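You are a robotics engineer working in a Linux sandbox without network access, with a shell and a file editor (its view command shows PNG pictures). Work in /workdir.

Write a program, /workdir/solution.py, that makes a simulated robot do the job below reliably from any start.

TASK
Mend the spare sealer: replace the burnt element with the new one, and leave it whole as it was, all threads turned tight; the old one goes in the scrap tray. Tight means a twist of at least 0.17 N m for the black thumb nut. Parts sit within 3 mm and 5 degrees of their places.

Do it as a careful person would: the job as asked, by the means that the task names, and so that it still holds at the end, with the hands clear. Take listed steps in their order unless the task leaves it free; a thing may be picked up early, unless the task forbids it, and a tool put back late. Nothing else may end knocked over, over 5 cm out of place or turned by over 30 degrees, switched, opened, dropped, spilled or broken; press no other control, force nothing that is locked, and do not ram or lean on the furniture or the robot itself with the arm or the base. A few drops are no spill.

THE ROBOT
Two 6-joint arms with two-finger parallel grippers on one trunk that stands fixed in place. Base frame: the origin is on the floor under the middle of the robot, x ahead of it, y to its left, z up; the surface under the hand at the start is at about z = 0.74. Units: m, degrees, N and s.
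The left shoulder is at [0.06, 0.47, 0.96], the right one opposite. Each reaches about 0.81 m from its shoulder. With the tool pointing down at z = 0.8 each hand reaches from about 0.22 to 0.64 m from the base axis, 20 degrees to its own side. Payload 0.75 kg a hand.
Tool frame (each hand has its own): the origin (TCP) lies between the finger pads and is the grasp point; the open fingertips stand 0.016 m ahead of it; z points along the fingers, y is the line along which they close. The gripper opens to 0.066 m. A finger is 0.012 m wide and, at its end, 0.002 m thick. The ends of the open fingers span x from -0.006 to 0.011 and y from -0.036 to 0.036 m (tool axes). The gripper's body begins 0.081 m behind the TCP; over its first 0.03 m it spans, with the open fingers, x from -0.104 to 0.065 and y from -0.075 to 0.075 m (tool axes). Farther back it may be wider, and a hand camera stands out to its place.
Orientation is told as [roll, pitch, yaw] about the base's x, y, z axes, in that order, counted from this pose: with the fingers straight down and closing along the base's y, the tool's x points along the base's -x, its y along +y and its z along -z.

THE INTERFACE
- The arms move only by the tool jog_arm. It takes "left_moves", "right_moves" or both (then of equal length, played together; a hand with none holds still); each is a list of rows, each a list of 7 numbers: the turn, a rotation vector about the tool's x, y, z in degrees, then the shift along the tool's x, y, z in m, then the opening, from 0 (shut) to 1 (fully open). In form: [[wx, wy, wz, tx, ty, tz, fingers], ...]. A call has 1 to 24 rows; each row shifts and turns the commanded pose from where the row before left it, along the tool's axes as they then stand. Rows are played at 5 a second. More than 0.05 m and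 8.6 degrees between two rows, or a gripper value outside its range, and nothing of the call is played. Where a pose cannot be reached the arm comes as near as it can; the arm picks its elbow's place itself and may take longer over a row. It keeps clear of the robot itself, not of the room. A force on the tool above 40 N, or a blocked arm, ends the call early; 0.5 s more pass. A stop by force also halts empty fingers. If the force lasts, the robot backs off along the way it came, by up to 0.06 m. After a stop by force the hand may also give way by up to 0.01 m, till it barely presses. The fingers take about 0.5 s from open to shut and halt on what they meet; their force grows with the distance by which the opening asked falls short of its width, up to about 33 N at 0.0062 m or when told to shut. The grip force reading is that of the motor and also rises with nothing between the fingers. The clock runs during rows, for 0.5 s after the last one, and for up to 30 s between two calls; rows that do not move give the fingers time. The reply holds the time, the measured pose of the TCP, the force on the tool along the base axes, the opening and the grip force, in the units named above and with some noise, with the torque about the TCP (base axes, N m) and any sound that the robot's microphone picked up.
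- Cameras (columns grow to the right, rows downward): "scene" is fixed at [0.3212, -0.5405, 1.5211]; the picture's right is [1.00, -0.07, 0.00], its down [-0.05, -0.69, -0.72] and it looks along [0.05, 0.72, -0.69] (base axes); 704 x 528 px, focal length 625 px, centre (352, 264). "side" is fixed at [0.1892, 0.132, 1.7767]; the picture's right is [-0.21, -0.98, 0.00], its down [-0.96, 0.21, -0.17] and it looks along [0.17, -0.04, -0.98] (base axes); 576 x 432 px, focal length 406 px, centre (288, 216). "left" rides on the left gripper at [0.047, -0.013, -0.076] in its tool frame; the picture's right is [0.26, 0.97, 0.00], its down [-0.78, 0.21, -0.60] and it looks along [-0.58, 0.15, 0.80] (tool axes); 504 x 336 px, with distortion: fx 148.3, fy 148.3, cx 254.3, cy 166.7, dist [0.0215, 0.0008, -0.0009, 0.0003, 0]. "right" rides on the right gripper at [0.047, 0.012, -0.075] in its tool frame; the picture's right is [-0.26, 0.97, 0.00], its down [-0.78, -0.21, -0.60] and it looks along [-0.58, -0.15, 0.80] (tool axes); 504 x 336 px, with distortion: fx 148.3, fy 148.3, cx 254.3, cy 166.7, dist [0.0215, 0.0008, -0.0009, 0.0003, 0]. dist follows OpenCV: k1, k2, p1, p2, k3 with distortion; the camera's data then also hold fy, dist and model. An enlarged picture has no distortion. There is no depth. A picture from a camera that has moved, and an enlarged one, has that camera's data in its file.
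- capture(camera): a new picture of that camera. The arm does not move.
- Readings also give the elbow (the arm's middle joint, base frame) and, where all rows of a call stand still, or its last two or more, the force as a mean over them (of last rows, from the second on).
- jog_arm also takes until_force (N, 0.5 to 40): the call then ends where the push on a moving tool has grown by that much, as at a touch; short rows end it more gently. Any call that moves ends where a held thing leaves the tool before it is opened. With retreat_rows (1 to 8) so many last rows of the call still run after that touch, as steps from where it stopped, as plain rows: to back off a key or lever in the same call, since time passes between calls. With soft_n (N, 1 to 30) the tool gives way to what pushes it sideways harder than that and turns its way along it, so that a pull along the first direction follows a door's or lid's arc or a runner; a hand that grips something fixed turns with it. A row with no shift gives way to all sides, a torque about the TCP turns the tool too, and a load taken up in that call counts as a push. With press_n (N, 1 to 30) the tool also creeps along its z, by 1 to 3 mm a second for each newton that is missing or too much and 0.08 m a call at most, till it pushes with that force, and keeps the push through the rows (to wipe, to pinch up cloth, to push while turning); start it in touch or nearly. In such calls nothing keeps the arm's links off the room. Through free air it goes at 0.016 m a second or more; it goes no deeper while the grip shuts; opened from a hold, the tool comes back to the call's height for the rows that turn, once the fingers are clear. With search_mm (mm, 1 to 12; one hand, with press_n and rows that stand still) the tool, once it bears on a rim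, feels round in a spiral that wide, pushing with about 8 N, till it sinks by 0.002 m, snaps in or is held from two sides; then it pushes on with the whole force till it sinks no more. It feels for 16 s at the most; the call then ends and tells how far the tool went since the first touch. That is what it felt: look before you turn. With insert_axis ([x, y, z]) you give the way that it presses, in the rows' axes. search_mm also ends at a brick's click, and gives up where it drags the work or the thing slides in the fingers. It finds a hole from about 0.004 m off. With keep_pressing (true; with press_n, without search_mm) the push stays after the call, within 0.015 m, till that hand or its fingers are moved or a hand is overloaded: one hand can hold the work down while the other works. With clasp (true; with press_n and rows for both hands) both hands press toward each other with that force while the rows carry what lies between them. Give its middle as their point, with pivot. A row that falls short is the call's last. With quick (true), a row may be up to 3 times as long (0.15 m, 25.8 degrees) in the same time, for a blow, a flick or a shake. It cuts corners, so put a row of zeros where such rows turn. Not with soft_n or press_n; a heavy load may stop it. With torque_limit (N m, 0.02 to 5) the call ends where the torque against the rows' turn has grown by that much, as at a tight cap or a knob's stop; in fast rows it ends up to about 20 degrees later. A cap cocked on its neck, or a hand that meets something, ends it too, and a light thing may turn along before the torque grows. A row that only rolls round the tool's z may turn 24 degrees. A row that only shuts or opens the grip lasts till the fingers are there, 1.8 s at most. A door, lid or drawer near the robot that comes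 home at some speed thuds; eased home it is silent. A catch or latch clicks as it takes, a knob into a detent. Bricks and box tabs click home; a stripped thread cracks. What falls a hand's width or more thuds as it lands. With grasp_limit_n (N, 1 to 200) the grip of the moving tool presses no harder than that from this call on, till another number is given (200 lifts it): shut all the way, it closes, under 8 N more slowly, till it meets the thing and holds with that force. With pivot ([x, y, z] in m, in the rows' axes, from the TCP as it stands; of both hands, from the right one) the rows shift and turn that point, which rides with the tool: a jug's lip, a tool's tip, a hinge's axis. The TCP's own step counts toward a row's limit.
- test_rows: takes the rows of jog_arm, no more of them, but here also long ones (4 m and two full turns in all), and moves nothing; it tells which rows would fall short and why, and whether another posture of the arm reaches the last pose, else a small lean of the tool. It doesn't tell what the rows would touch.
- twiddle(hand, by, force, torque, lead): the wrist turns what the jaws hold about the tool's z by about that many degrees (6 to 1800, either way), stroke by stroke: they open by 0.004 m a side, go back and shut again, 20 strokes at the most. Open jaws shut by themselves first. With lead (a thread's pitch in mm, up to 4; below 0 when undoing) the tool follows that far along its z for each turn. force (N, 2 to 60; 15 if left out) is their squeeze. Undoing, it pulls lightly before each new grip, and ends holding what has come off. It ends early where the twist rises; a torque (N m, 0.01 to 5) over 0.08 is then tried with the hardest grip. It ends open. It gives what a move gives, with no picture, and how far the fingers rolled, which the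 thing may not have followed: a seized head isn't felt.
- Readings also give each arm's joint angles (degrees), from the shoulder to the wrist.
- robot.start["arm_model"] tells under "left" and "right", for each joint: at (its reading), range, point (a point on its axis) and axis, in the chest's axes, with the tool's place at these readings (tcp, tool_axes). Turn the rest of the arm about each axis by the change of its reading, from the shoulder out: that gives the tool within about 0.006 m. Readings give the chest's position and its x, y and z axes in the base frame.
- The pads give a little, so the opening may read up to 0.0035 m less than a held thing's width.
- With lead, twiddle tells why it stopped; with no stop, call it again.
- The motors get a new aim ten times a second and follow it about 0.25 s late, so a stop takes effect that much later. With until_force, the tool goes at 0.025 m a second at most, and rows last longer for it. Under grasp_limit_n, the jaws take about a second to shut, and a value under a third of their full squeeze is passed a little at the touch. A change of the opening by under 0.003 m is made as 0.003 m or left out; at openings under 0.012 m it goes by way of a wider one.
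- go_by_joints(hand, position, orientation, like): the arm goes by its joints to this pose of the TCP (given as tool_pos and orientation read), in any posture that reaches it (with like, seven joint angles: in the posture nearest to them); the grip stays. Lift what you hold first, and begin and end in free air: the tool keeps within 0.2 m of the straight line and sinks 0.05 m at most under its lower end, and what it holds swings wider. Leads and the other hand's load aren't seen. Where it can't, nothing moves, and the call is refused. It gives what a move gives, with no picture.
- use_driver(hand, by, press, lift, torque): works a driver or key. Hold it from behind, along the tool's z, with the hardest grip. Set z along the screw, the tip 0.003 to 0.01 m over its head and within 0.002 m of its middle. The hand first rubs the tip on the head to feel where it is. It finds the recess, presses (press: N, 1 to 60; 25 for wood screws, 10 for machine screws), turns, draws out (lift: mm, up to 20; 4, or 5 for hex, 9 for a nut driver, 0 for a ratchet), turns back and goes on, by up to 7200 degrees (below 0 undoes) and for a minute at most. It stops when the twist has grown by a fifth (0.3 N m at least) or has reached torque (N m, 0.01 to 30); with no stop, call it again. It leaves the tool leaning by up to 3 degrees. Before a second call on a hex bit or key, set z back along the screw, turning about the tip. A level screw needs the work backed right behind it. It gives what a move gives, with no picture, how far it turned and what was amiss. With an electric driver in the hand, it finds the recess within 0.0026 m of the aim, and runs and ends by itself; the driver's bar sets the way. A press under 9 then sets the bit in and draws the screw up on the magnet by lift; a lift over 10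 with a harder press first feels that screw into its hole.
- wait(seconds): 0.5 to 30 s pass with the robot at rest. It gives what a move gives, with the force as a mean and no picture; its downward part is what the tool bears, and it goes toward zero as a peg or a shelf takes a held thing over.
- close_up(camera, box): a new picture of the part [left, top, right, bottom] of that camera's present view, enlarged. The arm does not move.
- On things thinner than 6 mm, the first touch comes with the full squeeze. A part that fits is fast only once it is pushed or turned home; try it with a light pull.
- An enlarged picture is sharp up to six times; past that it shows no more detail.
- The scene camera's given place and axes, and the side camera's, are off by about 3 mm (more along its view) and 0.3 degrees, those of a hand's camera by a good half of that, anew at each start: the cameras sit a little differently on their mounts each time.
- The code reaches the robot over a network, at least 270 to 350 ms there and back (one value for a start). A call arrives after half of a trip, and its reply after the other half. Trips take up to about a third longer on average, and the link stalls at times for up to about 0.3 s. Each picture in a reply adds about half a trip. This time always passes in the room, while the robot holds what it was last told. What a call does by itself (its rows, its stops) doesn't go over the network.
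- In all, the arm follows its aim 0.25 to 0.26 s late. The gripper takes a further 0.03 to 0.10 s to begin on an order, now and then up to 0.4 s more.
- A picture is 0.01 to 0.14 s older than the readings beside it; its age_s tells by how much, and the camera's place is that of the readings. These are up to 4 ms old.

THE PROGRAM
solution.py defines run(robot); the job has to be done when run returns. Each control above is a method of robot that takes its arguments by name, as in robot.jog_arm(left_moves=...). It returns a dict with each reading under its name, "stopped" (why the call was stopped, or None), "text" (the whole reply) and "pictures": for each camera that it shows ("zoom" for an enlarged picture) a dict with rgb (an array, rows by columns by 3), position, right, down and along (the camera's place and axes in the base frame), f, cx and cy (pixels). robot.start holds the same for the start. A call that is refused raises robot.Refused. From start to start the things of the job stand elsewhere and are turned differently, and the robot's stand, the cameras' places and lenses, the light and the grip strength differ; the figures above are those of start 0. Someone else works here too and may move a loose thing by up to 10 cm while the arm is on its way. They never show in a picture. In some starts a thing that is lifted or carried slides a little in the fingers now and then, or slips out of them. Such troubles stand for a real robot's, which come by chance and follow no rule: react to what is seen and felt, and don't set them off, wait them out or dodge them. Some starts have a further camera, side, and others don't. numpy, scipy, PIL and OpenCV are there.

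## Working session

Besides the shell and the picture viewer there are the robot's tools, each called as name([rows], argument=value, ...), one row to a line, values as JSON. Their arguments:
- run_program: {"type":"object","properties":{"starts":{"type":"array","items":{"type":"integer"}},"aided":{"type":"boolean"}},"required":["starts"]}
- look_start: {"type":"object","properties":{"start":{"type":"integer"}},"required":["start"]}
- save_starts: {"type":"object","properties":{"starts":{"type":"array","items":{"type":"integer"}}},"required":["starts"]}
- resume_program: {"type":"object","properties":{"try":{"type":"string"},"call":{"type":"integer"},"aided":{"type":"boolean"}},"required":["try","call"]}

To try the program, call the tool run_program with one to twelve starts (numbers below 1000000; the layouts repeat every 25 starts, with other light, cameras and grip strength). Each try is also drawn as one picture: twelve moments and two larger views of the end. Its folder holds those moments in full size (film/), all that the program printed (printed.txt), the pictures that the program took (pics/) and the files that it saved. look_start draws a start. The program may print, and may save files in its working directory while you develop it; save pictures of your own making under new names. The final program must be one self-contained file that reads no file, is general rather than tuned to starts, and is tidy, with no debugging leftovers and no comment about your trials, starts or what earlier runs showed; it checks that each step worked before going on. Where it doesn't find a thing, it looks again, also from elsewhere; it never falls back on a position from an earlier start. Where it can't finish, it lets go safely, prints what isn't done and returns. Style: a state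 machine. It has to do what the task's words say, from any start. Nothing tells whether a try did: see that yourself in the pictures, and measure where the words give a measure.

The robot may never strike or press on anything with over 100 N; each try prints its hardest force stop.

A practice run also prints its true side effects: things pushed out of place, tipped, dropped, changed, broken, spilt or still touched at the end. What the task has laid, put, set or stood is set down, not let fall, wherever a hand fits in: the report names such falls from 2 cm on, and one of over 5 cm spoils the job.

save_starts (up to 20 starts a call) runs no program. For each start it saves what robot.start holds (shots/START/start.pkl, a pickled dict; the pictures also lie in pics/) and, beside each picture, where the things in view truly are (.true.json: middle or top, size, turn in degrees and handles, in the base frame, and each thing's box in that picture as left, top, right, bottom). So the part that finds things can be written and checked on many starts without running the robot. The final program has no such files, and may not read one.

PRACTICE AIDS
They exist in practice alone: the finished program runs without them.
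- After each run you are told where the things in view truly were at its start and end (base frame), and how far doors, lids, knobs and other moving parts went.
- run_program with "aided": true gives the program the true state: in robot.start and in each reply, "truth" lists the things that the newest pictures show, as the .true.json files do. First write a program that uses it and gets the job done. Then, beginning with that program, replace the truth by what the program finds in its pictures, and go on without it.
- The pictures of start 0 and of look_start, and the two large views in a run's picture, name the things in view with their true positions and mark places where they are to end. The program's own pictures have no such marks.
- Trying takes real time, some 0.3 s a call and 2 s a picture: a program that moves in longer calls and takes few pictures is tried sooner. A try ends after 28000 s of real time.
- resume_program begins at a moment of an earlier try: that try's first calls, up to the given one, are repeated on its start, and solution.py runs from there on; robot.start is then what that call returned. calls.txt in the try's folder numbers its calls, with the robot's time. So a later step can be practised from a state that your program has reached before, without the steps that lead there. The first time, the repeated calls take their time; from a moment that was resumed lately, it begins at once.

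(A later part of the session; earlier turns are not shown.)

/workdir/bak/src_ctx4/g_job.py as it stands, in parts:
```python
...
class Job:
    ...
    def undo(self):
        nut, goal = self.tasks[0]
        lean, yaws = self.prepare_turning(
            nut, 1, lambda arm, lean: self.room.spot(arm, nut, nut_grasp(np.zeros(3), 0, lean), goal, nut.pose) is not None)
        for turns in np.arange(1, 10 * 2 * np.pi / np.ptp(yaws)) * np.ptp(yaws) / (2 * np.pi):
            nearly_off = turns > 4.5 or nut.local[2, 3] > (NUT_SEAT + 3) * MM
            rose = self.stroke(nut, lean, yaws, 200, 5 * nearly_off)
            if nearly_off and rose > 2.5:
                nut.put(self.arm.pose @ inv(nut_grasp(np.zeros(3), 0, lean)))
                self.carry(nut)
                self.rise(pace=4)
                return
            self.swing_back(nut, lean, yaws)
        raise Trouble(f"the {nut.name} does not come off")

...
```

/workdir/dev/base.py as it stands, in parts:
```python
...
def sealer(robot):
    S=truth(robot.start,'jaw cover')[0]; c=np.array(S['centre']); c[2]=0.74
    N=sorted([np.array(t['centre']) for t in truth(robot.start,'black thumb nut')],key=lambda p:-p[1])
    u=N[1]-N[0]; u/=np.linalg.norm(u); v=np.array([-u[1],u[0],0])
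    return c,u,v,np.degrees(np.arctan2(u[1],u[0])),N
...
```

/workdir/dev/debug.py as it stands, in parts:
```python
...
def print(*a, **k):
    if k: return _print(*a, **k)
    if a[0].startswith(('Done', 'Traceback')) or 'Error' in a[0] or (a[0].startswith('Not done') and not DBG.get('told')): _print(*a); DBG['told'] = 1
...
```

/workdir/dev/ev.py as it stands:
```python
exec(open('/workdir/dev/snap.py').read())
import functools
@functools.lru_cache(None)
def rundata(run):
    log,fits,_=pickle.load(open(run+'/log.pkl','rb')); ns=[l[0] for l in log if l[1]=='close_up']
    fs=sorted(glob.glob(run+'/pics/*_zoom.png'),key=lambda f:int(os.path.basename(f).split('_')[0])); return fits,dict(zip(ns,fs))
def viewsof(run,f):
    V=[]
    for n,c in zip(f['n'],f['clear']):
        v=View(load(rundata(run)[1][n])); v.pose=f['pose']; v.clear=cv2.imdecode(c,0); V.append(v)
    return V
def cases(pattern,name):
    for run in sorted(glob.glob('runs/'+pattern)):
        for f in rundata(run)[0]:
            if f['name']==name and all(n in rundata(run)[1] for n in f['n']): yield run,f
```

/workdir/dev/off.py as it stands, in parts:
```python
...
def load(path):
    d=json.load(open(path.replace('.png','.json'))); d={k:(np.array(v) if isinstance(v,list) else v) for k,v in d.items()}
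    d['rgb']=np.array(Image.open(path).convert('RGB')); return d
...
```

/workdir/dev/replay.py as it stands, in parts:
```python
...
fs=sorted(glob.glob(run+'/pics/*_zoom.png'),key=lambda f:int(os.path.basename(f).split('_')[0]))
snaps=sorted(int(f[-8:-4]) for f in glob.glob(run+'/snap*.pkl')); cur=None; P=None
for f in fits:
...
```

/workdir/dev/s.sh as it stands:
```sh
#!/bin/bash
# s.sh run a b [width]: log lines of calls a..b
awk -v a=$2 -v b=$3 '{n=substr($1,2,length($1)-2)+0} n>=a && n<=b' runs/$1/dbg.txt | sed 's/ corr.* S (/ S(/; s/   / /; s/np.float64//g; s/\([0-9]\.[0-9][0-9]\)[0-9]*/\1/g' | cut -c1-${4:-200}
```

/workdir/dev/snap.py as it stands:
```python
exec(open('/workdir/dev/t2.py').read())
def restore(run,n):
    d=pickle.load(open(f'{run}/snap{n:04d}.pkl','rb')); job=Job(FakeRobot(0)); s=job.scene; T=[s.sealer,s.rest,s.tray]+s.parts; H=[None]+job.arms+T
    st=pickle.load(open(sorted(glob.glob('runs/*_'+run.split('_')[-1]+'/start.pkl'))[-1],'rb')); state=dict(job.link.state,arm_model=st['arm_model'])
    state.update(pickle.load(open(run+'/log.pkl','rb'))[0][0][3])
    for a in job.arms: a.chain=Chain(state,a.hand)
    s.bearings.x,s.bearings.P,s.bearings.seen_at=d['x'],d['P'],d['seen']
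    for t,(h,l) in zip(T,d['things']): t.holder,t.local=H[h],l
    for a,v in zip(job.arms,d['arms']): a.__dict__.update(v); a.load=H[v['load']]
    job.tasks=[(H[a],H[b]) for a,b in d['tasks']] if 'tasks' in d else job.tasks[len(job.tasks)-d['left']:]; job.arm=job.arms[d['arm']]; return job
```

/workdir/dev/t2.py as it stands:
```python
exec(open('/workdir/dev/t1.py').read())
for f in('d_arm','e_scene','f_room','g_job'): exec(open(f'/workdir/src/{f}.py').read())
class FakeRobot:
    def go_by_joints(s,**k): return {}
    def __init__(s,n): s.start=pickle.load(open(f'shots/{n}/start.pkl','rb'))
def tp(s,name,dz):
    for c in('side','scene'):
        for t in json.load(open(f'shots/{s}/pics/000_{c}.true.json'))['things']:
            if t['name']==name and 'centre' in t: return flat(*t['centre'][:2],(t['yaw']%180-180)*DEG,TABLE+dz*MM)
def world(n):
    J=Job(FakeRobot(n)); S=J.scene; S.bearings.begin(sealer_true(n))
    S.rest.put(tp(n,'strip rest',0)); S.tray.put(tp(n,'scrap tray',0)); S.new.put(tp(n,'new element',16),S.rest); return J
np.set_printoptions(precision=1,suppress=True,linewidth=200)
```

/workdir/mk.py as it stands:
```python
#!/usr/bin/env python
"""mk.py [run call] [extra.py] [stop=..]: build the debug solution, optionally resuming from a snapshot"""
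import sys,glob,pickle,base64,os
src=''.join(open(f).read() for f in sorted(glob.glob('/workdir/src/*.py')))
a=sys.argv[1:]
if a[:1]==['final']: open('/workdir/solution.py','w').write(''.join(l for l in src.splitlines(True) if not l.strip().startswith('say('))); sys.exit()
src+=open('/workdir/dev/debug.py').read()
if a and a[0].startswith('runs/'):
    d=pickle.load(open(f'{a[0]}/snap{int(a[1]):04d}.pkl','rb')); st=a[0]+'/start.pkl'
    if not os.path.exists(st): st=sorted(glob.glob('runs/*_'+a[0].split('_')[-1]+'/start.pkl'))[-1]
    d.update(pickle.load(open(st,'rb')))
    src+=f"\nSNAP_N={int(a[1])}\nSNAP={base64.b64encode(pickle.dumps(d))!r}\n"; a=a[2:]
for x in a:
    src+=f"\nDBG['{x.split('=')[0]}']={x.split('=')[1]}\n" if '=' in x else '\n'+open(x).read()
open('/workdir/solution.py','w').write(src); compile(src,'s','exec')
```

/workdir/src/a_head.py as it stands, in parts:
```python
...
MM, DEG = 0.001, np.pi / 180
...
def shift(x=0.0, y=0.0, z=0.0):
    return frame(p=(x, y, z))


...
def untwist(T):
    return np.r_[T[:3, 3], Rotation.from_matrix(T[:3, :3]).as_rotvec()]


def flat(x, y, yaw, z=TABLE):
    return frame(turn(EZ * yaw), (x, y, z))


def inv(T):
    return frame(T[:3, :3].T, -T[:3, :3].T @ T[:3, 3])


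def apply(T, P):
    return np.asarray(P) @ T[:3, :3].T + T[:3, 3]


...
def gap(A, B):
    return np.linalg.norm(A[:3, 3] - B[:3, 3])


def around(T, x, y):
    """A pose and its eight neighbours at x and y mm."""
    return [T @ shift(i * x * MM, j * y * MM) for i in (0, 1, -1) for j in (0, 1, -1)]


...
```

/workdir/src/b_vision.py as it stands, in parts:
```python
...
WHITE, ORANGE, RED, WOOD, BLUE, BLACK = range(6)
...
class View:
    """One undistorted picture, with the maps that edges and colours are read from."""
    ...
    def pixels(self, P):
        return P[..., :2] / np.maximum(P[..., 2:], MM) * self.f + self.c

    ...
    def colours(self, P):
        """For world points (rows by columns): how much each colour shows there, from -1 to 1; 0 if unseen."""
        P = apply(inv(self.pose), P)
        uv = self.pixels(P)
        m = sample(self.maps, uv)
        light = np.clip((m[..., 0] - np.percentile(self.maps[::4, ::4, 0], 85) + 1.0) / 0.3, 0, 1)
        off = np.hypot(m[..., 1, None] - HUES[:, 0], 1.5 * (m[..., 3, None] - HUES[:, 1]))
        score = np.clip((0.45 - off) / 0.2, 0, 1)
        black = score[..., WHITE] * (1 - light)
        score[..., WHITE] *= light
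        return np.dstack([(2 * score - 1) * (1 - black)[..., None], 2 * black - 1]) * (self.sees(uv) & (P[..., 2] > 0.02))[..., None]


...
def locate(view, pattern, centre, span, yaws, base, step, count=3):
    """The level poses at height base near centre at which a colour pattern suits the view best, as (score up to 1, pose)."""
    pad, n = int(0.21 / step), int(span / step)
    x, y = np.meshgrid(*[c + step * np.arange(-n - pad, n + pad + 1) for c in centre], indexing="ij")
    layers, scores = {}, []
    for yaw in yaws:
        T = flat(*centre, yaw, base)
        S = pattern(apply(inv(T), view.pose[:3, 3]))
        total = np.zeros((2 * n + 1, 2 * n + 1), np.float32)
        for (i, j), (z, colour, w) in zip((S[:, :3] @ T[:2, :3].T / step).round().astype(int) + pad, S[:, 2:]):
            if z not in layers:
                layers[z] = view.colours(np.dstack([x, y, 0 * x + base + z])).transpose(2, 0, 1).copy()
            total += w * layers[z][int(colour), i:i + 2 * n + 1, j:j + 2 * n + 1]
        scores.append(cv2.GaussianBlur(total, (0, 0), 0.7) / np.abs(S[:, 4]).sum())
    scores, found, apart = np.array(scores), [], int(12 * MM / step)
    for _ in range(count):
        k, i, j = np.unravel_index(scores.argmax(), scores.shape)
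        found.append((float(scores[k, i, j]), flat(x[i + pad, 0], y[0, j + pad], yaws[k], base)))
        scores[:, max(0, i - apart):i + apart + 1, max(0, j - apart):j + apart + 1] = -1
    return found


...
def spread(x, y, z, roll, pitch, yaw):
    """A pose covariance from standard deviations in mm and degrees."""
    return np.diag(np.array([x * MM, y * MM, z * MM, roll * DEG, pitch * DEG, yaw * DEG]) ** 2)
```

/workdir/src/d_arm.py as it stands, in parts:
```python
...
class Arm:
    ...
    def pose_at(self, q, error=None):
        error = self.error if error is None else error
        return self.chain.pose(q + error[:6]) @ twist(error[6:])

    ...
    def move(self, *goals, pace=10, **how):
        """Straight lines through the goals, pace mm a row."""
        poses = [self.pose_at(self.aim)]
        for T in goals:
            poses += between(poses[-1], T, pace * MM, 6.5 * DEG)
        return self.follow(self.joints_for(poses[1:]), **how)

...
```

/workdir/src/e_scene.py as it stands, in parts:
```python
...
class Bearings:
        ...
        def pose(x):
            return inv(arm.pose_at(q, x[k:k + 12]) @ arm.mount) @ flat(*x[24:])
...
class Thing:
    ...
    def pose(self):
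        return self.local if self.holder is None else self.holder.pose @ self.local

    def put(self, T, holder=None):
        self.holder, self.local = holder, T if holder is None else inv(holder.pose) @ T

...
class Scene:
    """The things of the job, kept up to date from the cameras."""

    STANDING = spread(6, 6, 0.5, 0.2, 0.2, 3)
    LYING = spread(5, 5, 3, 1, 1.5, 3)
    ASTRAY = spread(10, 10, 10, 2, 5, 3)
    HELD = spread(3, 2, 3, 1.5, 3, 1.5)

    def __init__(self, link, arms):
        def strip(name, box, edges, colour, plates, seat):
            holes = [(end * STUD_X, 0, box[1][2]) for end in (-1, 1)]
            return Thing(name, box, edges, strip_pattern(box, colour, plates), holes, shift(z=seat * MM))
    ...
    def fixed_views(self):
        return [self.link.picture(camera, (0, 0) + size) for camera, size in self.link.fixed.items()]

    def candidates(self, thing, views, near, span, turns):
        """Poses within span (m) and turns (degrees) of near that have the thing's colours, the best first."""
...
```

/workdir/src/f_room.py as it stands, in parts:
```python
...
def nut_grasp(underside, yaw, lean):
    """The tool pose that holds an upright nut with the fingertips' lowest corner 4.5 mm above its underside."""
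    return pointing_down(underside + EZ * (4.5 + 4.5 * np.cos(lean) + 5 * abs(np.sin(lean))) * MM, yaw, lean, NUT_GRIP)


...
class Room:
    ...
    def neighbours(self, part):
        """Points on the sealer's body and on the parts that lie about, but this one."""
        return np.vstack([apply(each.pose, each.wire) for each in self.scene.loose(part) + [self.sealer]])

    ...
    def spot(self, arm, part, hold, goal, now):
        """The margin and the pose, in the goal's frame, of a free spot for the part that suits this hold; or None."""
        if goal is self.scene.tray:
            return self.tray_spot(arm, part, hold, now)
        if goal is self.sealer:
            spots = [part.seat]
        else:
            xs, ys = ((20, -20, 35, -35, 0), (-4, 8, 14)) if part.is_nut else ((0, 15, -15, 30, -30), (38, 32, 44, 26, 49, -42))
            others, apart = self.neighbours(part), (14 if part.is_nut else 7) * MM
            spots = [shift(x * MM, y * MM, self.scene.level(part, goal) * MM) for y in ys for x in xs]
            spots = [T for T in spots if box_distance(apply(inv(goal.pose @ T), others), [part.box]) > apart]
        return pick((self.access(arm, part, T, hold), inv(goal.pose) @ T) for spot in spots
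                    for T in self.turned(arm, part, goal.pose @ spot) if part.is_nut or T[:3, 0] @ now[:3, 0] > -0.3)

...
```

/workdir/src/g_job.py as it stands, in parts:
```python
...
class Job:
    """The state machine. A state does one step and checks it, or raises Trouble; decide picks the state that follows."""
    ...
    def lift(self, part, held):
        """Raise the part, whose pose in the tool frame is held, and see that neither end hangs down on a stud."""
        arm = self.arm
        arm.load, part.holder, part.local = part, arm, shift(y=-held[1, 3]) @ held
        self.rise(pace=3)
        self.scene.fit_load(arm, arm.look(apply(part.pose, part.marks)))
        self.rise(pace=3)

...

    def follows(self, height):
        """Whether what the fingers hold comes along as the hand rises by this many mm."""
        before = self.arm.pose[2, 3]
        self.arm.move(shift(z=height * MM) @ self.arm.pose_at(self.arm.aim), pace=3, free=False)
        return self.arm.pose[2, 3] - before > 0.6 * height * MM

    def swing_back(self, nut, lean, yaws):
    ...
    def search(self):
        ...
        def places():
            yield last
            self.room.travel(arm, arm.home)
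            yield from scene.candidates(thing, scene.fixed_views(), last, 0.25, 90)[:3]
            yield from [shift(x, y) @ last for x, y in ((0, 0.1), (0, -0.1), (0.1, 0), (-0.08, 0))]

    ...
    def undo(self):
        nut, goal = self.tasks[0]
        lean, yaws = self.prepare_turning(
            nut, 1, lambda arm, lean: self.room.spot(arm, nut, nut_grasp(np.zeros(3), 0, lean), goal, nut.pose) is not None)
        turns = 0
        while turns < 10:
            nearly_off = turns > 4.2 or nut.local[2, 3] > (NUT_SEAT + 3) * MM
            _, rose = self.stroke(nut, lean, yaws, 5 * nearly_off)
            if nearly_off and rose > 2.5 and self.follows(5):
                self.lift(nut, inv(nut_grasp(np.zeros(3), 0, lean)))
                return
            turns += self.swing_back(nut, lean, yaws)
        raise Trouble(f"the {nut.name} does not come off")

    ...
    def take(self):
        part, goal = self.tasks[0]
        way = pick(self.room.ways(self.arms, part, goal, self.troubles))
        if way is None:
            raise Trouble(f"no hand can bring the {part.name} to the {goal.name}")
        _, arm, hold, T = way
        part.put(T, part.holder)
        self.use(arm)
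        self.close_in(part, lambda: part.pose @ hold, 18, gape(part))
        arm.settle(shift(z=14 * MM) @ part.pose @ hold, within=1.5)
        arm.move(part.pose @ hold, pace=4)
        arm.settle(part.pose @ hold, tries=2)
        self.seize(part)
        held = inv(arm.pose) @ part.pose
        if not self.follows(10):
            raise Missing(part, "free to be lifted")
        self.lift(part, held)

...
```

```bash
cd /workdir && cat > /tmp/t.py <<'E'
import os,time
exec(open('/workdir/dev/ev.py').read())
run='runs/026_start18'
job=restore(run,352); s=job.scene
P=rundata(run)[1]; fits=rundata(run)[0]
V=[View(load(P[n])) for n in (362,363)]+[viewsof(run,[f for f in fits if f['n'][0]==n][0])[0] for n in (366,380)]
p=apply(s.sealer.pose,(-.17,-.17,0.007)); print(p)
I=[]
for v in V:
    uv=v.pixels(apply(inv(v.pose),p)).astype(int); print(uv)
    im=cv2.copyMakeBorder(v.rgb,60,60,60,60,0)[uv[1]:uv[1]+120,uv[0]:uv[0]+120]
    I.append(cv2.resize(im,(360,360),interpolation=cv2.INTER_CUBIC))
cv2.imwrite('/tmp/a.png',np.hstack(I)[...,::-1])
E
python /tmp/t.py; ls runs/026_start18 | grep -v -E "^fit|^snap"
```

```text
[0.3 0.3 0.7]
[254 272]
[425 278]
[403 129]
[392 114]
calls.txt
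dbg.txt
film
film.png
log.pkl
pics
printed.txt
solution.py
start.pkl
```

View /tmp/a.png

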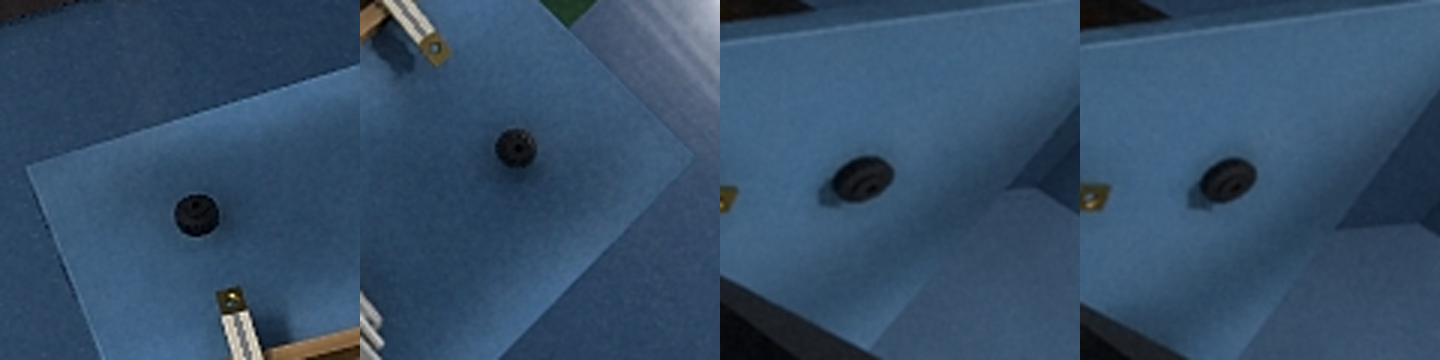

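```bash
cd /workdir && for f in runs/0*_start*/dbg.txt; do awk -v f=$f '/STATE/{s=$3" "$4" "$5" "$6" "$7} /!!.*held thing left/{print f, $1, s, $5,$6}' $f; done | sed 's/runs.//; s/.dbg.txt//' | cut -c1-120; ls -d runs/0* | wc -l; cat >> /tmp/t.py <<'E'
for v,c in zip(V,((197,215),(156,148),(143,178),(148,180))):
    uv=v.pixels(apply(inv(v.pose),p)).astype(int)-60+np.array(c)//3
    print(v.smooth[uv[1]+2,uv[0]+2],(v.maps[uv[1]+2,uv[0]+2]*100).round(),v.smooth[uv[1]+14,uv[0]],(v.maps[uv[1]+14,uv[0]]*100).round(),np.percentile(v.maps[...,0],85))
E
python /tmp/t.py | tail -4
```

```text
016_start0 [338] take [('cover', 'strip rest')] t=655 row 6
016_start4 [395] take [('cover', 'strip rest')] t=724 row 6
020_start0 [979] tighten [('front nut', 'sealer')] t=1438 row 17
020_start0 [1207] tighten [('front nut', 'sealer')] t=1862 row 18
021_start6 [565] take [('cover', 'sealer')] t=953  row 9
021_start6 [587] take [('cover', 'sealer')] t=978  row 9
022_start25 [335] take [('cover', 'strip rest')] t=658 row 8
022_start25 [386] set_down [('burnt element', 'scrap tray')] row 4
022_start34 [342] take [('cover', 'strip rest')] t=685 row 3
023_start31 [401] set_down [('burnt element', 'scrap tray')] row 5
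024_start31 [413] set_down [('burnt element', 'scrap tray')] row 4
026_start15 [396] take [('burnt element', 'scrap tray')] row 5
026_start16 [438] take [('burnt element', 'scrap tray')] row 7
026_start19 [519] take [('cover', 'sealer')] t=890  row 6
026_start23 [503] take [('cover', 'sealer')] t=816  row 12
92
[18.5 20.3 24.6] [350. -18.  19. -12.] [ 51.1  79.9 109.8] [449. -66.  66. -28.] 4.836463
[18.1 20.6 25.6] [351. -22.  23. -14.] [33.1 56.  80.2] [418. -71.  72. -31.] 4.7991843
[24.8 26.1 30.3] [366. -14.  14. -10.] [ 58.5  88.7 115.9] [457. -60.  60. -24.] 4.6504884
[15.5 16.1 17.9] [335.  -8.   9.  -6.] [ 57.   87.2 116.8] [456. -62.  63. -26.] 4.652723
```

```bash
cd /workdir && dev/s.sh 026_start12 490 540 135 | grep -v -E "track"; echo; dev/s.sh 026_start14 722 762 135 | grep -v -E "track"
```

```text
[495] see cover held True 0.98 247 n0/1 moved (1.3 -0.5 -0.5 -0.0 -0.4 -0.0) sd (0.0 0.1 0.2) onS (-54.9 -90.2 90.8)
[495] STATE fit [('cover', 'sealer')] t=857
[498] see cover held True 0.90 177 n0/1 moved (-0.4 0.1 0.2 -0.1 0.0 -0.1) sd (0.1 0.1 0.3) onS (2.6 0.5 136.6)
[498] sight right True 1.00 22 S(473.7 -130.3 -99.0)
[503] see cover held True 0.98 248 n0/1 moved (0.0 0.2 -0.3 0.1 0.2 -0.0) sd (0.0 0.1 0.2) onS (0.2 0.0 78.6)
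[503] sight right True 0.97 107 S(473.5 -130.2 -99.0)
[508] see cover held True 0.97 246 n0/1 moved (0.5 -0.3 -0.1 -0.0 0.0 0.0) sd (0.0 0.1 0.2) onS (0.4 0.4 75.4)
[508] sight right True 0.96 105 S(473.5 -130.2 -99.0)
[508] hover ((0.62), (18.29))
[511] see cover held True 0.95 187 n0/1 moved (-0.3 0.2 0.0 -0.2 0.1 0.0) sd (0.1 0.1 0.3) onS (-0.4 0.8 68.4)
[511] sight right True 0.96 72 S(473.5 -130.3 -99.0)
[511] fit 0.86 11.32
[511] TROUBLE the cover did not go onto its studs
[511] STATE back_off [('cover', 'sealer')] t=874
[512] STATE fit [('cover', 'sealer')] t=878
[516] see cover held True 0.91 230 n0/1 moved (-0.0 -0.2 -0.0 0.0 -0.0 0.1) sd (0.0 0.1 0.2) onS (10.9 -28.9 127.7)
[516] sight right True 0.94 171 S(473.5 -130.9 -99.0)
[521] see cover held True 0.97 248 n0/1 moved (-0.1 0.2 0.2 -0.1 0.1 -0.1) sd (0.0 0.1 0.2) onS (-1.2 -0.5 79.0)
[521] sight right True 0.96 102 S(473.3 -130.9 -98.9)
[528] see cover held True 0.97 245 n0/1 moved (0.2 -0.1 -0.2 0.4 0.0 0.1) sd (0.0 0.1 0.2) onS (0.3 -0.6 75.0)
[528] sight right True 0.96 103 S(473.2 -130.9 -99.0)
[528] hover ((0.63), (17.81))
[532] see cover held True 0.92 231 n0/1 moved (0.2 0.3 0.2 -0.3 -0.0 -0.2) sd (0.0 0.1 0.2) onS (-1.3 0.4 57.2)
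[532] sight right True 0.94 114 S(473.2 -130.9 -99.0)
[532] fit 1.49 -0.03
[537] sight right True 0.87 181 S(473.3 -131.1 -99.0)
[537] see cover  True 0.95 253 n0/1 moved (0.2 -0.0 -0.1 0.1 0.1 0.0) sd (0.0 0.1 0.2) onS (-1.2 0.4 57.4)
[537] fitted ((1.24), (-0.00))
[537] STATE take [('rear nut', 'sealer')] t=900
[540] sight right True 0.83 206 S(473.9 -130.8 -99.1)
[540] see rear nut  True 0.90 43 n1/2 moved (-0.5 -0.8 1.7 0.0 -0.0 -0.0) sd (0.3 0.2 1.9) onS (-74.0 -133.9 6.7)

[725] see front nut held True 0.93 38 n0/1 moved (0.5 -0.0 -0.5 0.0 -0.0 0.0) sd (0.4 0.2 0.9) onS (98.4 1.4 83.4)
[725] sight right True 0.92 134 S(481.4 75.6 -78.6)
[725] hover ((1.89), (17.08))
[729] see front nut held True 0.99 41 n0/1 moved (-0.3 -0.4 0.2 -0.0 -0.0 -0.0) sd (0.4 0.2 0.8) onS (100.1 -0.2 82.4)
[729] sight right True 0.92 139 S(481.4 75.5 -78.6)
[729] hover ((0.27), (15.86))
[732] see front nut held True 0.98 40 n0/1 moved (0.2 0.2 0.2 0.0 -0.0 -0.0) sd (0.4 0.2 0.9) onS (99.0 0.2 76.8)
[732] sight right True 0.92 130 S(481.4 75.6 -78.6)
[732] fit 0.64 10.24
[735] see front nut held True 0.98 40 n0/1 moved (0.2 -0.0 0.0 0.0 -0.0 0.0) sd (0.4 0.2 0.9) onS (99.5 0.7 76.7)
[735] sight right True 0.94 133 S(481.4 75.6 -78.6)
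[735] fit 0.79 10.32
[738] see front nut held True 0.98 40 n0/1 moved (0.1 -0.1 -0.3 0.0 -0.0 -0.0) sd (0.4 0.2 0.9) onS (99.4 0.6 76.7)
[738] sight right True 0.92 132 S(481.5 75.6 -78.5)
[738] fit 0.73 10.32
[738] TROUBLE the front nut did not go onto its studs
[738] STATE back_off [('front nut', 'sealer')] t=1332
[739] STATE fit [('front nut', 'sealer')] t=1334
[742] see front nut held True 0.95 40 n0/1 moved (0.1 -0.3 0.2 0.0 0.0 0.0) sd (0.4 0.2 0.9) onS (112.0 -28.0 123.6)
[742] sight right True 0.89 196 S(481.5 75.6 -78.6)
[746] see front nut held True 0.96 40 n0/1 moved (-0.4 0.1 -0.2 -0.0 -0.0 -0.0) sd (0.4 0.2 0.8) onS (99.9 -0.1 85.3)
[746] sight right True 0.92 140 S(481.5 75.6 -78.5)
[753] see front nut held True 0.93 38 n0/1 moved (0.4 0.1 -0.3 -0.0 -0.0 0.0) sd (0.4 0.2 0.9) onS (100.4 -1.1 82.3)
[753] sight right True 0.92 139 S(481.6 75.6 -78.5)
[753] hover ((1.16), (15.84))
[759] see front nut held True 0.93 38 n0/1 moved (-0.2 0.3 0.6 -0.0 -0.0 -0.0) sd (0.4 0.2 0.9) onS (100.0 -0.9 85.2)
[759] sight right True 0.91 139 S(481.5 75.6 -78.5)
[759] hover ((0.68), (18.62))
[762] see front nut held True 0.98 40 n0/1 moved (-0.0 -0.5 -0.5 0.0 -0.1 0.0) sd (0.4 0.2 0.9) onS (100.2 -0.1 71.2)
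[762] sight right True 0.96 134 S(481.5 75.6 -78.6)
[762] fit 0.19 4.85
```

```bash
cd /workdir && dev/s.sh 024_start31 405 470 135 | grep -v -E "track|sight|truth" | head -30; cat runs/024_start31/printed.txt; ls runs/024_start31 | grep -v -E "^fit|^snap"; tail -3 runs/024_start31/calls.txt; dev/s.sh 022_start25 383 420 135 | grep -v -E "track|sight|truth" | head -20
```

```text
[412] see burnt element held True 0.82 184 n5/18 moved (0.3 0.5 0.6 0.5 -0.4 -0.2) sd (0.1 0.1 0.4) onS (0.6 0.6 91.0)
[412] STATE set_down [('burnt element', 'scrap tray')] t=814
[413] !! stopped in row 4 (right hand): the held thing left the tool; the commanded pose is now the measured one ['stopped in row 4 (ri
[414] TROUBLE the right hand was stopped in row 4 (right hand): the held thing left the tool; the commanded pose is now the measured on
[414] STATE back_off [('burnt element', 'scrap tray')] t=821
[415] STATE search [('burnt element', 'scrap tray')] t=823
[417] see burnt element  True 0.85 129 n2/8 moved (-28.0 -8.3 45.9 0.9 0.1 0.3) sd (0.5 0.1 0.5) onS (14.3 31.1 47.9)
[420] see burnt element  True 0.75 189 n0/15 moved (-0.1 0.0 0.2 0.3 -0.2 -0.0) sd (0.2 0.1 0.2) onS (14.1 31.3 48.2)
[420] STATE take [('burnt element', 'scrap tray')] t=827
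[424] see burnt element  True 0.78 207 n0/15 moved (0.4 0.4 -0.1 0.1 0.2 0.1) sd (0.3 0.2 0.6) onS (14.5 31.7 48.1)
[429] see burnt element  True 0.77 269 n0/15 moved (-0.9 0.3 -1.1 0.8 0.4 0.2) sd (0.3 0.1 0.3) onS (13.5 31.8 47.0)
[437] see burnt element held True 0.81 202 n0/18 moved (0.3 0.1 1.1 -0.1 -0.3 0.3) sd (0.2 0.1 0.2) onS (14.1 31.2 88.6)
[437] STATE set_down [('burnt element', 'scrap tray')] t=862
[441] see burnt element held True 0.84 211 n12/18 moved (-0.3 -0.1 -0.2 0.2 0.1 0.1) sd (0.2 0.1 0.2) onS (29.2 41.6 126.2)
[446] see burnt element held True 0.82 205 n1/18 moved (0.4 0.0 0.4 -0.3 -0.2 -0.2) sd (0.2 0.1 0.2) onS (17.1 71.3 39.8)
[452] see burnt element  True 0.80 148 n0/16 moved (-0.3 -1.8 0.9 0.0 -0.3 -0.1) sd (1.6 0.1 1.1) onS (19.8 68.7 4.9)
[452] STATE take [('new element', 'sealer')] t=885
[452] END
calls.txt
dbg.txt
film
film.png
log.pkl
pics
printed.txt
solution.py
450 885.3 s jog_arm
451 885.8 s close_up
452 886.3 s close_up
[385] STATE set_down [('burnt element', 'scrap tray')] t=740
[386] !! stopped in row 4 (left hand): the held thing left the tool; the commanded pose is now the measured one ['stopped in row 4 (lef
[387] TROUBLE the left hand was stopped in row 4 (left hand): the held thing left the tool; the commanded pose is now the measured one
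[387] STATE back_off [('burnt element', 'scrap tray')] t=745
[389] STATE search [('burnt element', 'scrap tray')] t=747
[391] see burnt element no guesses
[396] see burnt element  False 0.50 75 n2/8 moved (36.0 19.0 46.8 0.2 1.7 0.5) sd (1.5 0.8 2.2) onS (34.9 -113.9 48.8)
[399] see burnt element  False 0.42 107 n6/15 moved (-9.9 -1.2 0.4 0.0 -0.0 1.2) sd (1.2 0.2 0.4) onS (79.3 -90.9 2.4)
[402] see burnt element  False 0.38 94 n6/15 moved (-8.2 1.1 -1.5 0.0 0.3 1.1) sd (1.1 0.1 0.3) onS (71.9 -96.7 14.5)
[405] see burnt element  False 0.30 74 n4/15 moved (6.3 5.8 3.7 0.1 0.4 2.2) sd (1.8 0.9 2.4) onS (42.7 -108.8 35.7)
[407] see burnt element  False 0.51 76 n7/8 moved (-17.7 12.8 36.5 -0.0 -6.2 5.5) sd (0.3 1.0 2.5) onS (90.4 -105.0 38.5)
[410] see burnt element  False 0.30 79 n4/15 moved (7.6 2.2 -2.7 0.1 -1.3 1.9) sd (0.6 0.5 1.3) onS (64.9 -95.0 -0.7)
[413] see burnt element  False 0.42 109 n6/15 moved (-5.2 0.4 2.7 0.0 0.3 1.0) sd (0.7 0.5 1.2) onS (69.1 -99.2 18.7)
[416] see burnt element  False 0.18 48 n7/15 moved (-7.5 5.2 5.2 -0.1 1.5 0.5) sd (0.5 0.4 1.6) onS (79.1 -113.7 7.2)
[418] see burnt element  False 0.48 72 n7/8 moved (-24.1 11.0 30.7 -0.1 -10.0 5.1) sd (0.4 0.7 1.9) onS (94.4 -102.2 32.7)
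```

```bash
cd /workdir && cat > /tmp/e.py <<'E'
from dev.ed import *
with Ed(G) as e:
    e.rep('''    def follows(self, height):
        """Whether what the fingers hold comes along as the hand rises by this many mm."""
        before = self.arm.pose[2, 3]
        self.arm.move(shift(z=height * MM) @ self.arm.pose_at(self.arm.aim), pace=3, free=False)
        return self.arm.pose[2, 3] - before > 0.6 * height * MM
''','''    def tug(self, height):
        """Tell the hand to rise by this many mm; returns by how many what it holds has let it."""
        before = self.arm.pose[2, 3]
        self.arm.move(shift(z=height * MM) @ self.arm.pose_at(self.arm.aim), pace=3, free=False)
        return (self.arm.pose[2, 3] - before) / MM
''')
    e.rep('''            if nearly_off and rose > 2.5 and self.follows(5):
                self.lift(nut, inv(nut_grasp(np.zeros(3), 0, lean)))
                return
''','''            if nearly_off and rose > 2.5:
                if self.tug(6) > 1.5:
                    self.lift(nut, inv(nut_grasp(np.zeros(3), 0, lean)))
                    return
                self.arm.move(nut_grasp(nut.pose[:3, 3], yaws[-1], lean), pace=4, free=False)
''')
    e.rep("if not self.follows(10):","if self.tug(10) < 5.5:")
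    e.rep("""yield from scene.candidates(thing, scene.fixed_views(), last, 0.25, 90)[:3]""","""yield from apart(scene.candidates(thing, scene.fixed_views(), last, 0.25, 90), 0.05)[:3]""")
with Ed(A) as e:
    e.rep('''def around(T, x, y):''','''def apart(poses, distance):
    """The poses that are this far from all those before them."""
    return [T for i, T in enumerate(poses) if all(gap(T, other) > distance for other in poses[:i])]


def around(T, x, y):''')
with Ed(B) as e:
    e.rep("black = score[..., WHITE] * (1 - light)","black = np.clip((0.47 - m[..., 2]) / 0.2, 0, 1) * (1 - light)")
    e.rep("scores, found, apart = np.array(scores), [], int(12 * MM / step)","scores, found, near = np.array(scores), [], int(12 * MM / step)")
    e.rep("scores[:, max(0, i - apart):i + apart + 1, max(0, j - apart):j + apart + 1] = -1","scores[:, max(0, i - near):i + near + 1, max(0, j - near):j + near + 1] = -1")
with Ed(E) as e:
    e.rep("STANDING = spread(6, 6, 0.5, 0.2, 0.2, 3)","STANDING = spread(6, 6, 3, 0.8, 0.5, 3)")
with Ed(F) as e:
    e.rep("others, apart = self.neighbours(part), (14 if part.is_nut else 7) * MM","others, spacing = self.neighbours(part), (14 if part.is_nut else 7) * MM")
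    e.rep("[part.box]) > apart]","[part.box]) > spacing]")
E
PYTHONPATH=. python /tmp/e.py; ls shots | wc -l; for d in shots/*; do [ -f $d/pics/000_side.png ] || echo no side $d; done; python - <<'E'
import pickle,glob
print([ (f[5:-10]) for f in sorted(glob.glob('runs/*/start.pkl')) if 'side' not in pickle.load(open(f,'rb'))['pictures']], len(glob.glob('runs/*/start.pkl')))
E
ls dev
```

```text
12
[] 59
ba.py
base.py
cal.py
debug.py
drop.py
e1.py
e10.py
e11.py
e12.py
e2.py
e3.py
e4.py
e5.py
e6.py
e7.py
e8.py
e9.py
ed.py
ev.py
kin.py
l.py
lifts.py
mock.py
mounts.py
off.py
ov.py
p.py
pic.py
q.sh
replay.py
s.sh
snap.py
t1.py
t2.py
t3.py
tr.sh
tt.sh
vis.py
x2.py
```

```bash
cd /workdir && cat > /tmp/t.py <<'E'
import os,time
exec(open('/workdir/dev/ev.py').read())
from multiprocessing import Pool
def one(run):
    log=pickle.load(open(run+'/log.pkl','rb'))[0]; P=rundata(run)[1]
    cams={l[2]['camera']:View(load(P[l[0]])) for l in log[:2]}
    snaps=sorted(int(x[-8:-4]) for x in glob.glob(run+'/snap*.pkl'))
    true=restore(run,snaps[3]).scene; out=run[5:]
    for views in ([cams['scene']],list(cams.values())):
        scene=Job(FakeRobot(0)).scene; scene.sealer.put(flat(0.45,0,-np.pi/2)); out+=' ||'
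        for k,(thing,beside) in zip(('sealer','rest','tray','new'),((scene.sealer,scene.sealer),(scene.rest,scene.sealer),(scene.tray,scene.sealer),(scene.new,scene.rest))):
            found=scene.candidates(thing,views,beside.pose,0.12 if thing is scene.new else 0.28,40)
            thing.put(found[0] if found else beside.pose); T=getattr(true,k).pose
            d=untwist(inv(T)@thing.pose); out+=' %s%3.0f/%2.0f'%('' if found else '?',np.hypot(*d[:2])/MM,abs((d[5]/DEG+90)%180-90))
    return out
with Pool(4) as p: print('\n'.join(p.map(one,sorted(glob.glob('runs/02[236]_start*')))))
E
nproc; time python /tmp/t.py
```

```text
2multiprocessing.pool.RemoteTraceback: 
"""
Traceback (most recent call last):
  File "/tmp/t.py", line 8, in one
    true=restore(run,snaps[3]).scene; out=run[5:]
                     ~~~~~^^^
IndexError: list index out of range
"""

The above exception was the direct cause of the following exception:

Traceback (most recent call last):
  File "/tmp/t.py", line 16, in <module>
    with Pool(4) as p: print('\n'.join(p.map(one,sorted(glob.glob('runs/02[236]_start*')))))
                                       ~~~~~^^^^^^^^^^^^^^^^^^^^^^^^^^^^^^^^^^^^^^^^^^^^^^
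IndexError: list index out of range

real	0m42.462s
user	1m10.438s
sys	0m10.014s
```

```bash
cd /workdir && sed -i 's/    true=restore(run,snaps\[3\])/    if len(snaps)<4: return run\n    true=restore(run,snaps[3])/; s/Pool(4)/Pool(2)/; s/02\[236\]/02[36]/' /tmp/t.py && time python /tmp/t.py
```

```text
023_start25 ||   6/ 1  11/ 1  12/ 0  13/ 1 ||   6/ 1  11/ 1  15/ 2  13/ 1
023_start26 ||   6/ 0   5/ 2   9/ 4  15/ 0 ||   6/ 0   6/ 2   4/ 0  13/ 0
023_start31 ||   8/ 0   9/ 0   8/ 0   4/ 2 ||   8/ 0   7/ 0   9/ 0  12/ 0
023_start33 ||   6/ 5  14/ 1  15/ 0   9/ 1 ||   6/ 5  11/ 1  15/ 0   9/ 1
023_start35 ||   5/ 1   3/ 5   8/ 0  19/ 1 ||   5/ 1   3/ 1   8/ 0  19/ 1
023_start52 ||  12/ 1  10/ 1  12/ 2   9/ 1 ||  12/ 1   2/ 1  12/ 2   7/ 1
023_start53 ||   8/ 0   9/ 1   7/ 1   3/ 1 ||   8/ 0  11/ 1   7/ 1   2/ 1
023_start54 ||  13/ 0  12/ 3  17/ 0  14/ 1 ||  13/ 0  16/ 1  14/ 2  14/ 1
023_start55 ||   3/ 1   2/ 0   8/ 1  11/ 0 ||   3/ 1   5/ 0   8/ 1  24/ 2
023_start57 ||  12/ 1   9/ 1  17/ 1   8/ 1 ||   3/ 1   7/ 1   7/ 1   9/ 1
023_start59 ||   9/ 1   4/ 1  10/ 1   6/ 1 ||   9/ 1   3/ 1  10/ 1  16/ 1
023_start61 ||   5/ 1   6/ 0   7/ 0   5/ 2 ||   7/ 1   6/ 0   7/ 0   5/ 2
026_start12 ||  10/ 1   8/ 1   7/ 1   9/ 1 ||  10/ 1   8/ 1  11/ 1   9/ 1
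026_start13 ||   9/ 0   9/ 2  11/ 2  18/ 0 ||   9/ 0   9/ 2  11/ 2  18/ 0
026_start14 ||   6/ 2   5/ 0   9/ 3 162/ 2 ||   6/ 2   5/ 0   9/ 3 162/ 2
026_start15 ||  17/ 0  15/ 2  20/ 3   5/ 0 ||  17/ 0  15/ 2   7/ 1   5/ 0
026_start16 ||   8/ 2  13/ 1   7/ 2   7/ 1 ||   6/ 2  13/ 1   4/ 0   7/ 1
026_start17 ||   3/ 2   6/ 2  41/ 2   5/ 0 ||   3/ 2   8/ 0  10/ 0   3/ 2
026_start18 ||   8/ 2  12/ 1  10/ 2  11/ 3 ||   8/ 2  12/ 1  10/ 2  22/ 3
026_start19 ||   9/ 2  13/ 2  15/ 1   5/ 2 ||   9/ 2  11/ 2  13/ 1   6/ 2
026_start20 ||   9/ 2  13/ 1  10/ 4  18/ 1 ||   9/ 2   5/ 1  10/ 4  18/ 1
026_start21 ||   3/ 1   4/ 1   4/ 1  17/ 2 ||   3/ 1  13/ 1   4/ 1  17/ 2
026_start22 ||  23/ 0  27/ 1  27/ 2   7/ 1 ||  23/ 0  14/ 1  27/ 2   7/ 1
026_start23 ||   9/ 0   7/ 1   9/ 1   7/ 1 ||   4/ 0   5/ 1   9/ 1   7/ 1
real	0m27.665s
user	0m46.248s
sys	0m6.101s
```

```bash
cd /workdir && dev/s.sh 026_start14 0 60 140 | grep -v track | head -30; sed -i 's/found=scene.candidates(thing,views,/found=scene.candidates(thing,views if thing is scene.sealer else masked(views,[scene.sealer]),/' /tmp/t.py; python /tmp/t.py | awk '{print $1,$3,$4,$5,$6,$7,$8,$9,$10}'
```

```text
[0] STATE survey [('front nut', 'strip rest')] t=0
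[6] STATE calibrate [('front nut', 'strip rest')] t=7
[15] sight left True 0.85 256 S(487.7 77.7 -79.0)
[15] STATE calibrate [('front nut', 'strip rest')] t=22
[25] sight right True 0.89 266 S(489.6 79.2 -76.6)
[25] STATE search [('front nut', 'strip rest')] t=43
[27] sight right True 0.91 144 S(488.0 77.5 -77.7)
[27] see scrap tray  True 0.90 54 n0/1 moved (-0.5 7.3 0.2 0.0 0.1 -1.5) sd (0.4 0.6 0.2) onS (19.8 111.4 0.2)
[27] STATE search [('front nut', 'strip rest')] t=46
[29] sight right True 0.89 120 S(486.8 76.3 -77.9)
[29] see strip rest  True 0.86 83 n0/9 moved (-0.4 3.9 -0.7 -0.1 0.0 0.1) sd (0.2 0.1 0.3) onS (73.7 -147.8 -0.7)
[29] STATE search [('front nut', 'strip rest')] t=50
[31] sight right True 0.91 120 S(486.5 75.9 -77.8)
[31] see new element  True 0.97 193 n0/1 moved (-2.5 -0.6 -1.1 0.3 0.0 0.1) sd (0.6 0.2 0.4) onS (72.8 -191.7 14.9)
[34] sight right True 0.93 123 S(486.4 75.9 -77.8)
[34] see new element  True 0.99 347 n0/1 moved (0.4 -0.2 -0.5 -0.3 0.2 0.1) sd (0.2 0.1 0.1) onS (73.1 -191.8 14.4)
[34] STATE undo [('front nut', 'strip rest')] t=52
[37] sight right True 0.93 282 S(486.4 75.5 -77.7)
[37] see front nut  True 0.84 40 n6/9 moved (-0.7 -0.0 -1.1 -0.0 0.0 0.0) sd (1.2 0.1 1.2) onS (99.3 -0.0 65.4)
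[40] sight right True 0.94 280 S(486.3 75.2 -77.7)
[40] see front nut  True 0.95 46 n0/1 moved (0.7 -0.2 0.8 -0.0 0.1 0.0) sd (0.9 0.1 0.7) onS (100.0 -0.2 66.2)
[43] sight right True 0.85 77 S(486.0 75.1 -77.7)
[43] see front nut  True 0.90 43 n0/1 moved (-0.1 0.1 0.4 0.0 -0.0 -0.0) sd (0.5 0.7 0.7) onS (99.8 -0.1 66.6)
[47] sight right True 0.87 83 S(485.9 75.0 -77.7)
[47] see front nut  True 0.80 38 n0/9 moved (-0.1 -0.1 0.2 0.0 0.0 -0.0) sd (0.7 0.8 0.6) onS (99.7 -0.1 66.8)
[54] sight right True 0.86 81 S(485.5 74.7 -77.9)
[54] see front nut  True 0.85 41 n1/9 moved (-0.2 -0.2 0.4 0.0 0.0 0.0) sd (0.6 0.8 0.6) onS (99.5 -0.4 67.3)
023_start25 6/ 1 11/ 1 51/ 0 13/ 1
023_start26 6/ 0 5/ 2 155/ 6 15/ 0
023_start31 8/ 0 9/ 0 8/ 0 4/ 2
023_start33 6/ 5 14/ 1 15/ 0 9/ 1
023_start35 5/ 1 7/ 1 8/ 0 10/ 1
023_start52 12/ 1 10/ 1 13/ 2 9/ 1
023_start53 8/ 0 9/ 1 8/ 1 3/ 1
023_start54 13/ 0 12/ 3 10/ 2 14/ 1
023_start55 3/ 1 2/ 0 8/ 1 11/ 0
023_start57 12/ 1 13/ 1 16/ 1 9/ 1
023_start59 9/ 1 4/ 1 10/ 1 6/ 1
023_start61 5/ 1 6/ 0 7/ 0 5/ 2
026_start12 10/ 1 8/ 1 7/ 1 9/ 1
026_start13 9/ 0 14/ 2 11/ 2 6/ 2
026_start14 6/ 2 5/ 0 9/ 3 13/ 0
026_start15 17/ 0 15/ 2 19/ 3 5/ 0
026_start16 8/ 2 13/ 1 7/ 2 7/ 1
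026_start17 3/ 2 6/ 2 41/ 2 5/ 0
026_start18 8/ 2 12/ 1 10/ 2 11/ 3
026_start19 9/ 2 13/ 2 15/ 1 5/ 2
026_start20 9/ 2 13/ 1 10/ 4 18/ 1
026_start21 3/ 1 4/ 1 4/ 1 17/ 2
026_start22 23/ 0 27/ 1 27/ 2 7/ 1
026_start23 9/ 0 7/ 1 9/ 1 7/ 1
```

```bash
cd /workdir && cat > /tmp/e.py <<'E'
from dev.ed import *
with Ed(G) as e:
    e.rep("0.12 if thing is scene.new else 0.28","0.08 if thing is scene.new else 0.28")
E
PYTHONPATH=. python /tmp/e.py; sed -i 's/views if thing is scene.sealer else masked(views,\[scene.sealer\])/views/; s/0.12 if thing/0.08 if thing/' /tmp/t.py; python /tmp/t.py | awk '{printf "%s%s ", $9,$10}'; echo; Q=1 timeout 500 python dev/mock.py 0:2 | tail -8
```

```text
13/1 15/0 4/2 9/1 19/1 9/1 3/1 14/1 11/0 8/1 6/1 5/2 9/1 18/0 13/0 5/0 7/1 5/0 11/3 5/2 18/1 17/2 7/1 7/1 
```

```bash
cd /workdir && tail -25 dev/mock.py; time timeout 560 python dev/mock.py 0:1 | tail -5
```

```text
    T=M.true[thing.name]
    if views and not any(views[0].shows(p) for p in apply(T,thing.corners)): return None
    return flat(*T[:2,3],heading(near),T[2,3]) if thing.is_nut else T if T[:3,0]@near[:3,0]>0 else T@spin(np.pi*EZ)
def mfit(self,thing,views,guesses,prior,least=0):
    T=oracle(thing,views,guesses[0]) if guesses else None; thing.seen=T is not None and min(gap(T,g) for g in guesses)<.008; return T if thing.seen else None
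def msight(self,arm,views,model,guess=None):
    model(np.array([0,-.1,.2])); T=M.true['sealer']
    if gap(T,self.sealer.pose if guess is None else guess)>.01: return False
    arm.error=np.r_[M.err[arm.hand],np.zeros(6)]; self.begin(T); return True
def mcand(self,thing,views,near,span,turns):
    T=oracle(thing,views,near); return [T] if T is not None and np.abs(T-near)[:2,3].max()<span else []
def mstand(s,t,v,g):
    T=mfit(s,t,v,g,0)
    if T is not None: t.put(T)
Scene.fit_stand=mstand
Scene.fit,Bearings.sight,Scene.candidates,Scene.fixed_views=mfit,msight,mcand,lambda s:[]
Arm.look=lambda s,points=():M.disturb() or [V(s.pose@s.mount)]; Arm.fit_mount=lambda s:True
if __name__=='__main__':
  for n in [k for a in sys.argv[1:] for k in (range(*map(int,a.split(':'))) if ':' in a else [int(a)])]:
    M=Mock(n,os.environ.get('EV')); t=time.time(); out=io.StringIO(); lay=' '.join(f'{M.true[k][:2,3]/MM}{heading(M.true[k])/DEG:.0f}' for k in('sealer','strip rest','scrap tray'))
    with contextlib.redirect_stdout(out):
        try: M.job=Job(M); M.job.run()
        except Exception: print(traceback.format_exc()[-900:])
    L=out.getvalue().split('\n'); ok=any(l.startswith('Done') for l in L); L=[l for l in dict.fromkeys(L) if l and not l.startswith(('Done','Not done'))]
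    if not ok or not os.environ.get('Q'): print(n,'OK' if ok else 'FAIL '+lay,f'{M.t:.0f}s cpu {time.time()-t:.0f}',*M.notes,'|',' | '.join(L),flush=True)
0 OK 1116s cpu 23 | 
real	0m23.594s
user	0m23.054s
sys	0m0.076s
```

```bash
cd /workdir && ./mk.py && df -h /workdir | tail -1
```

```text
/dev/vda        252G  6.5G   75G   8% /
```

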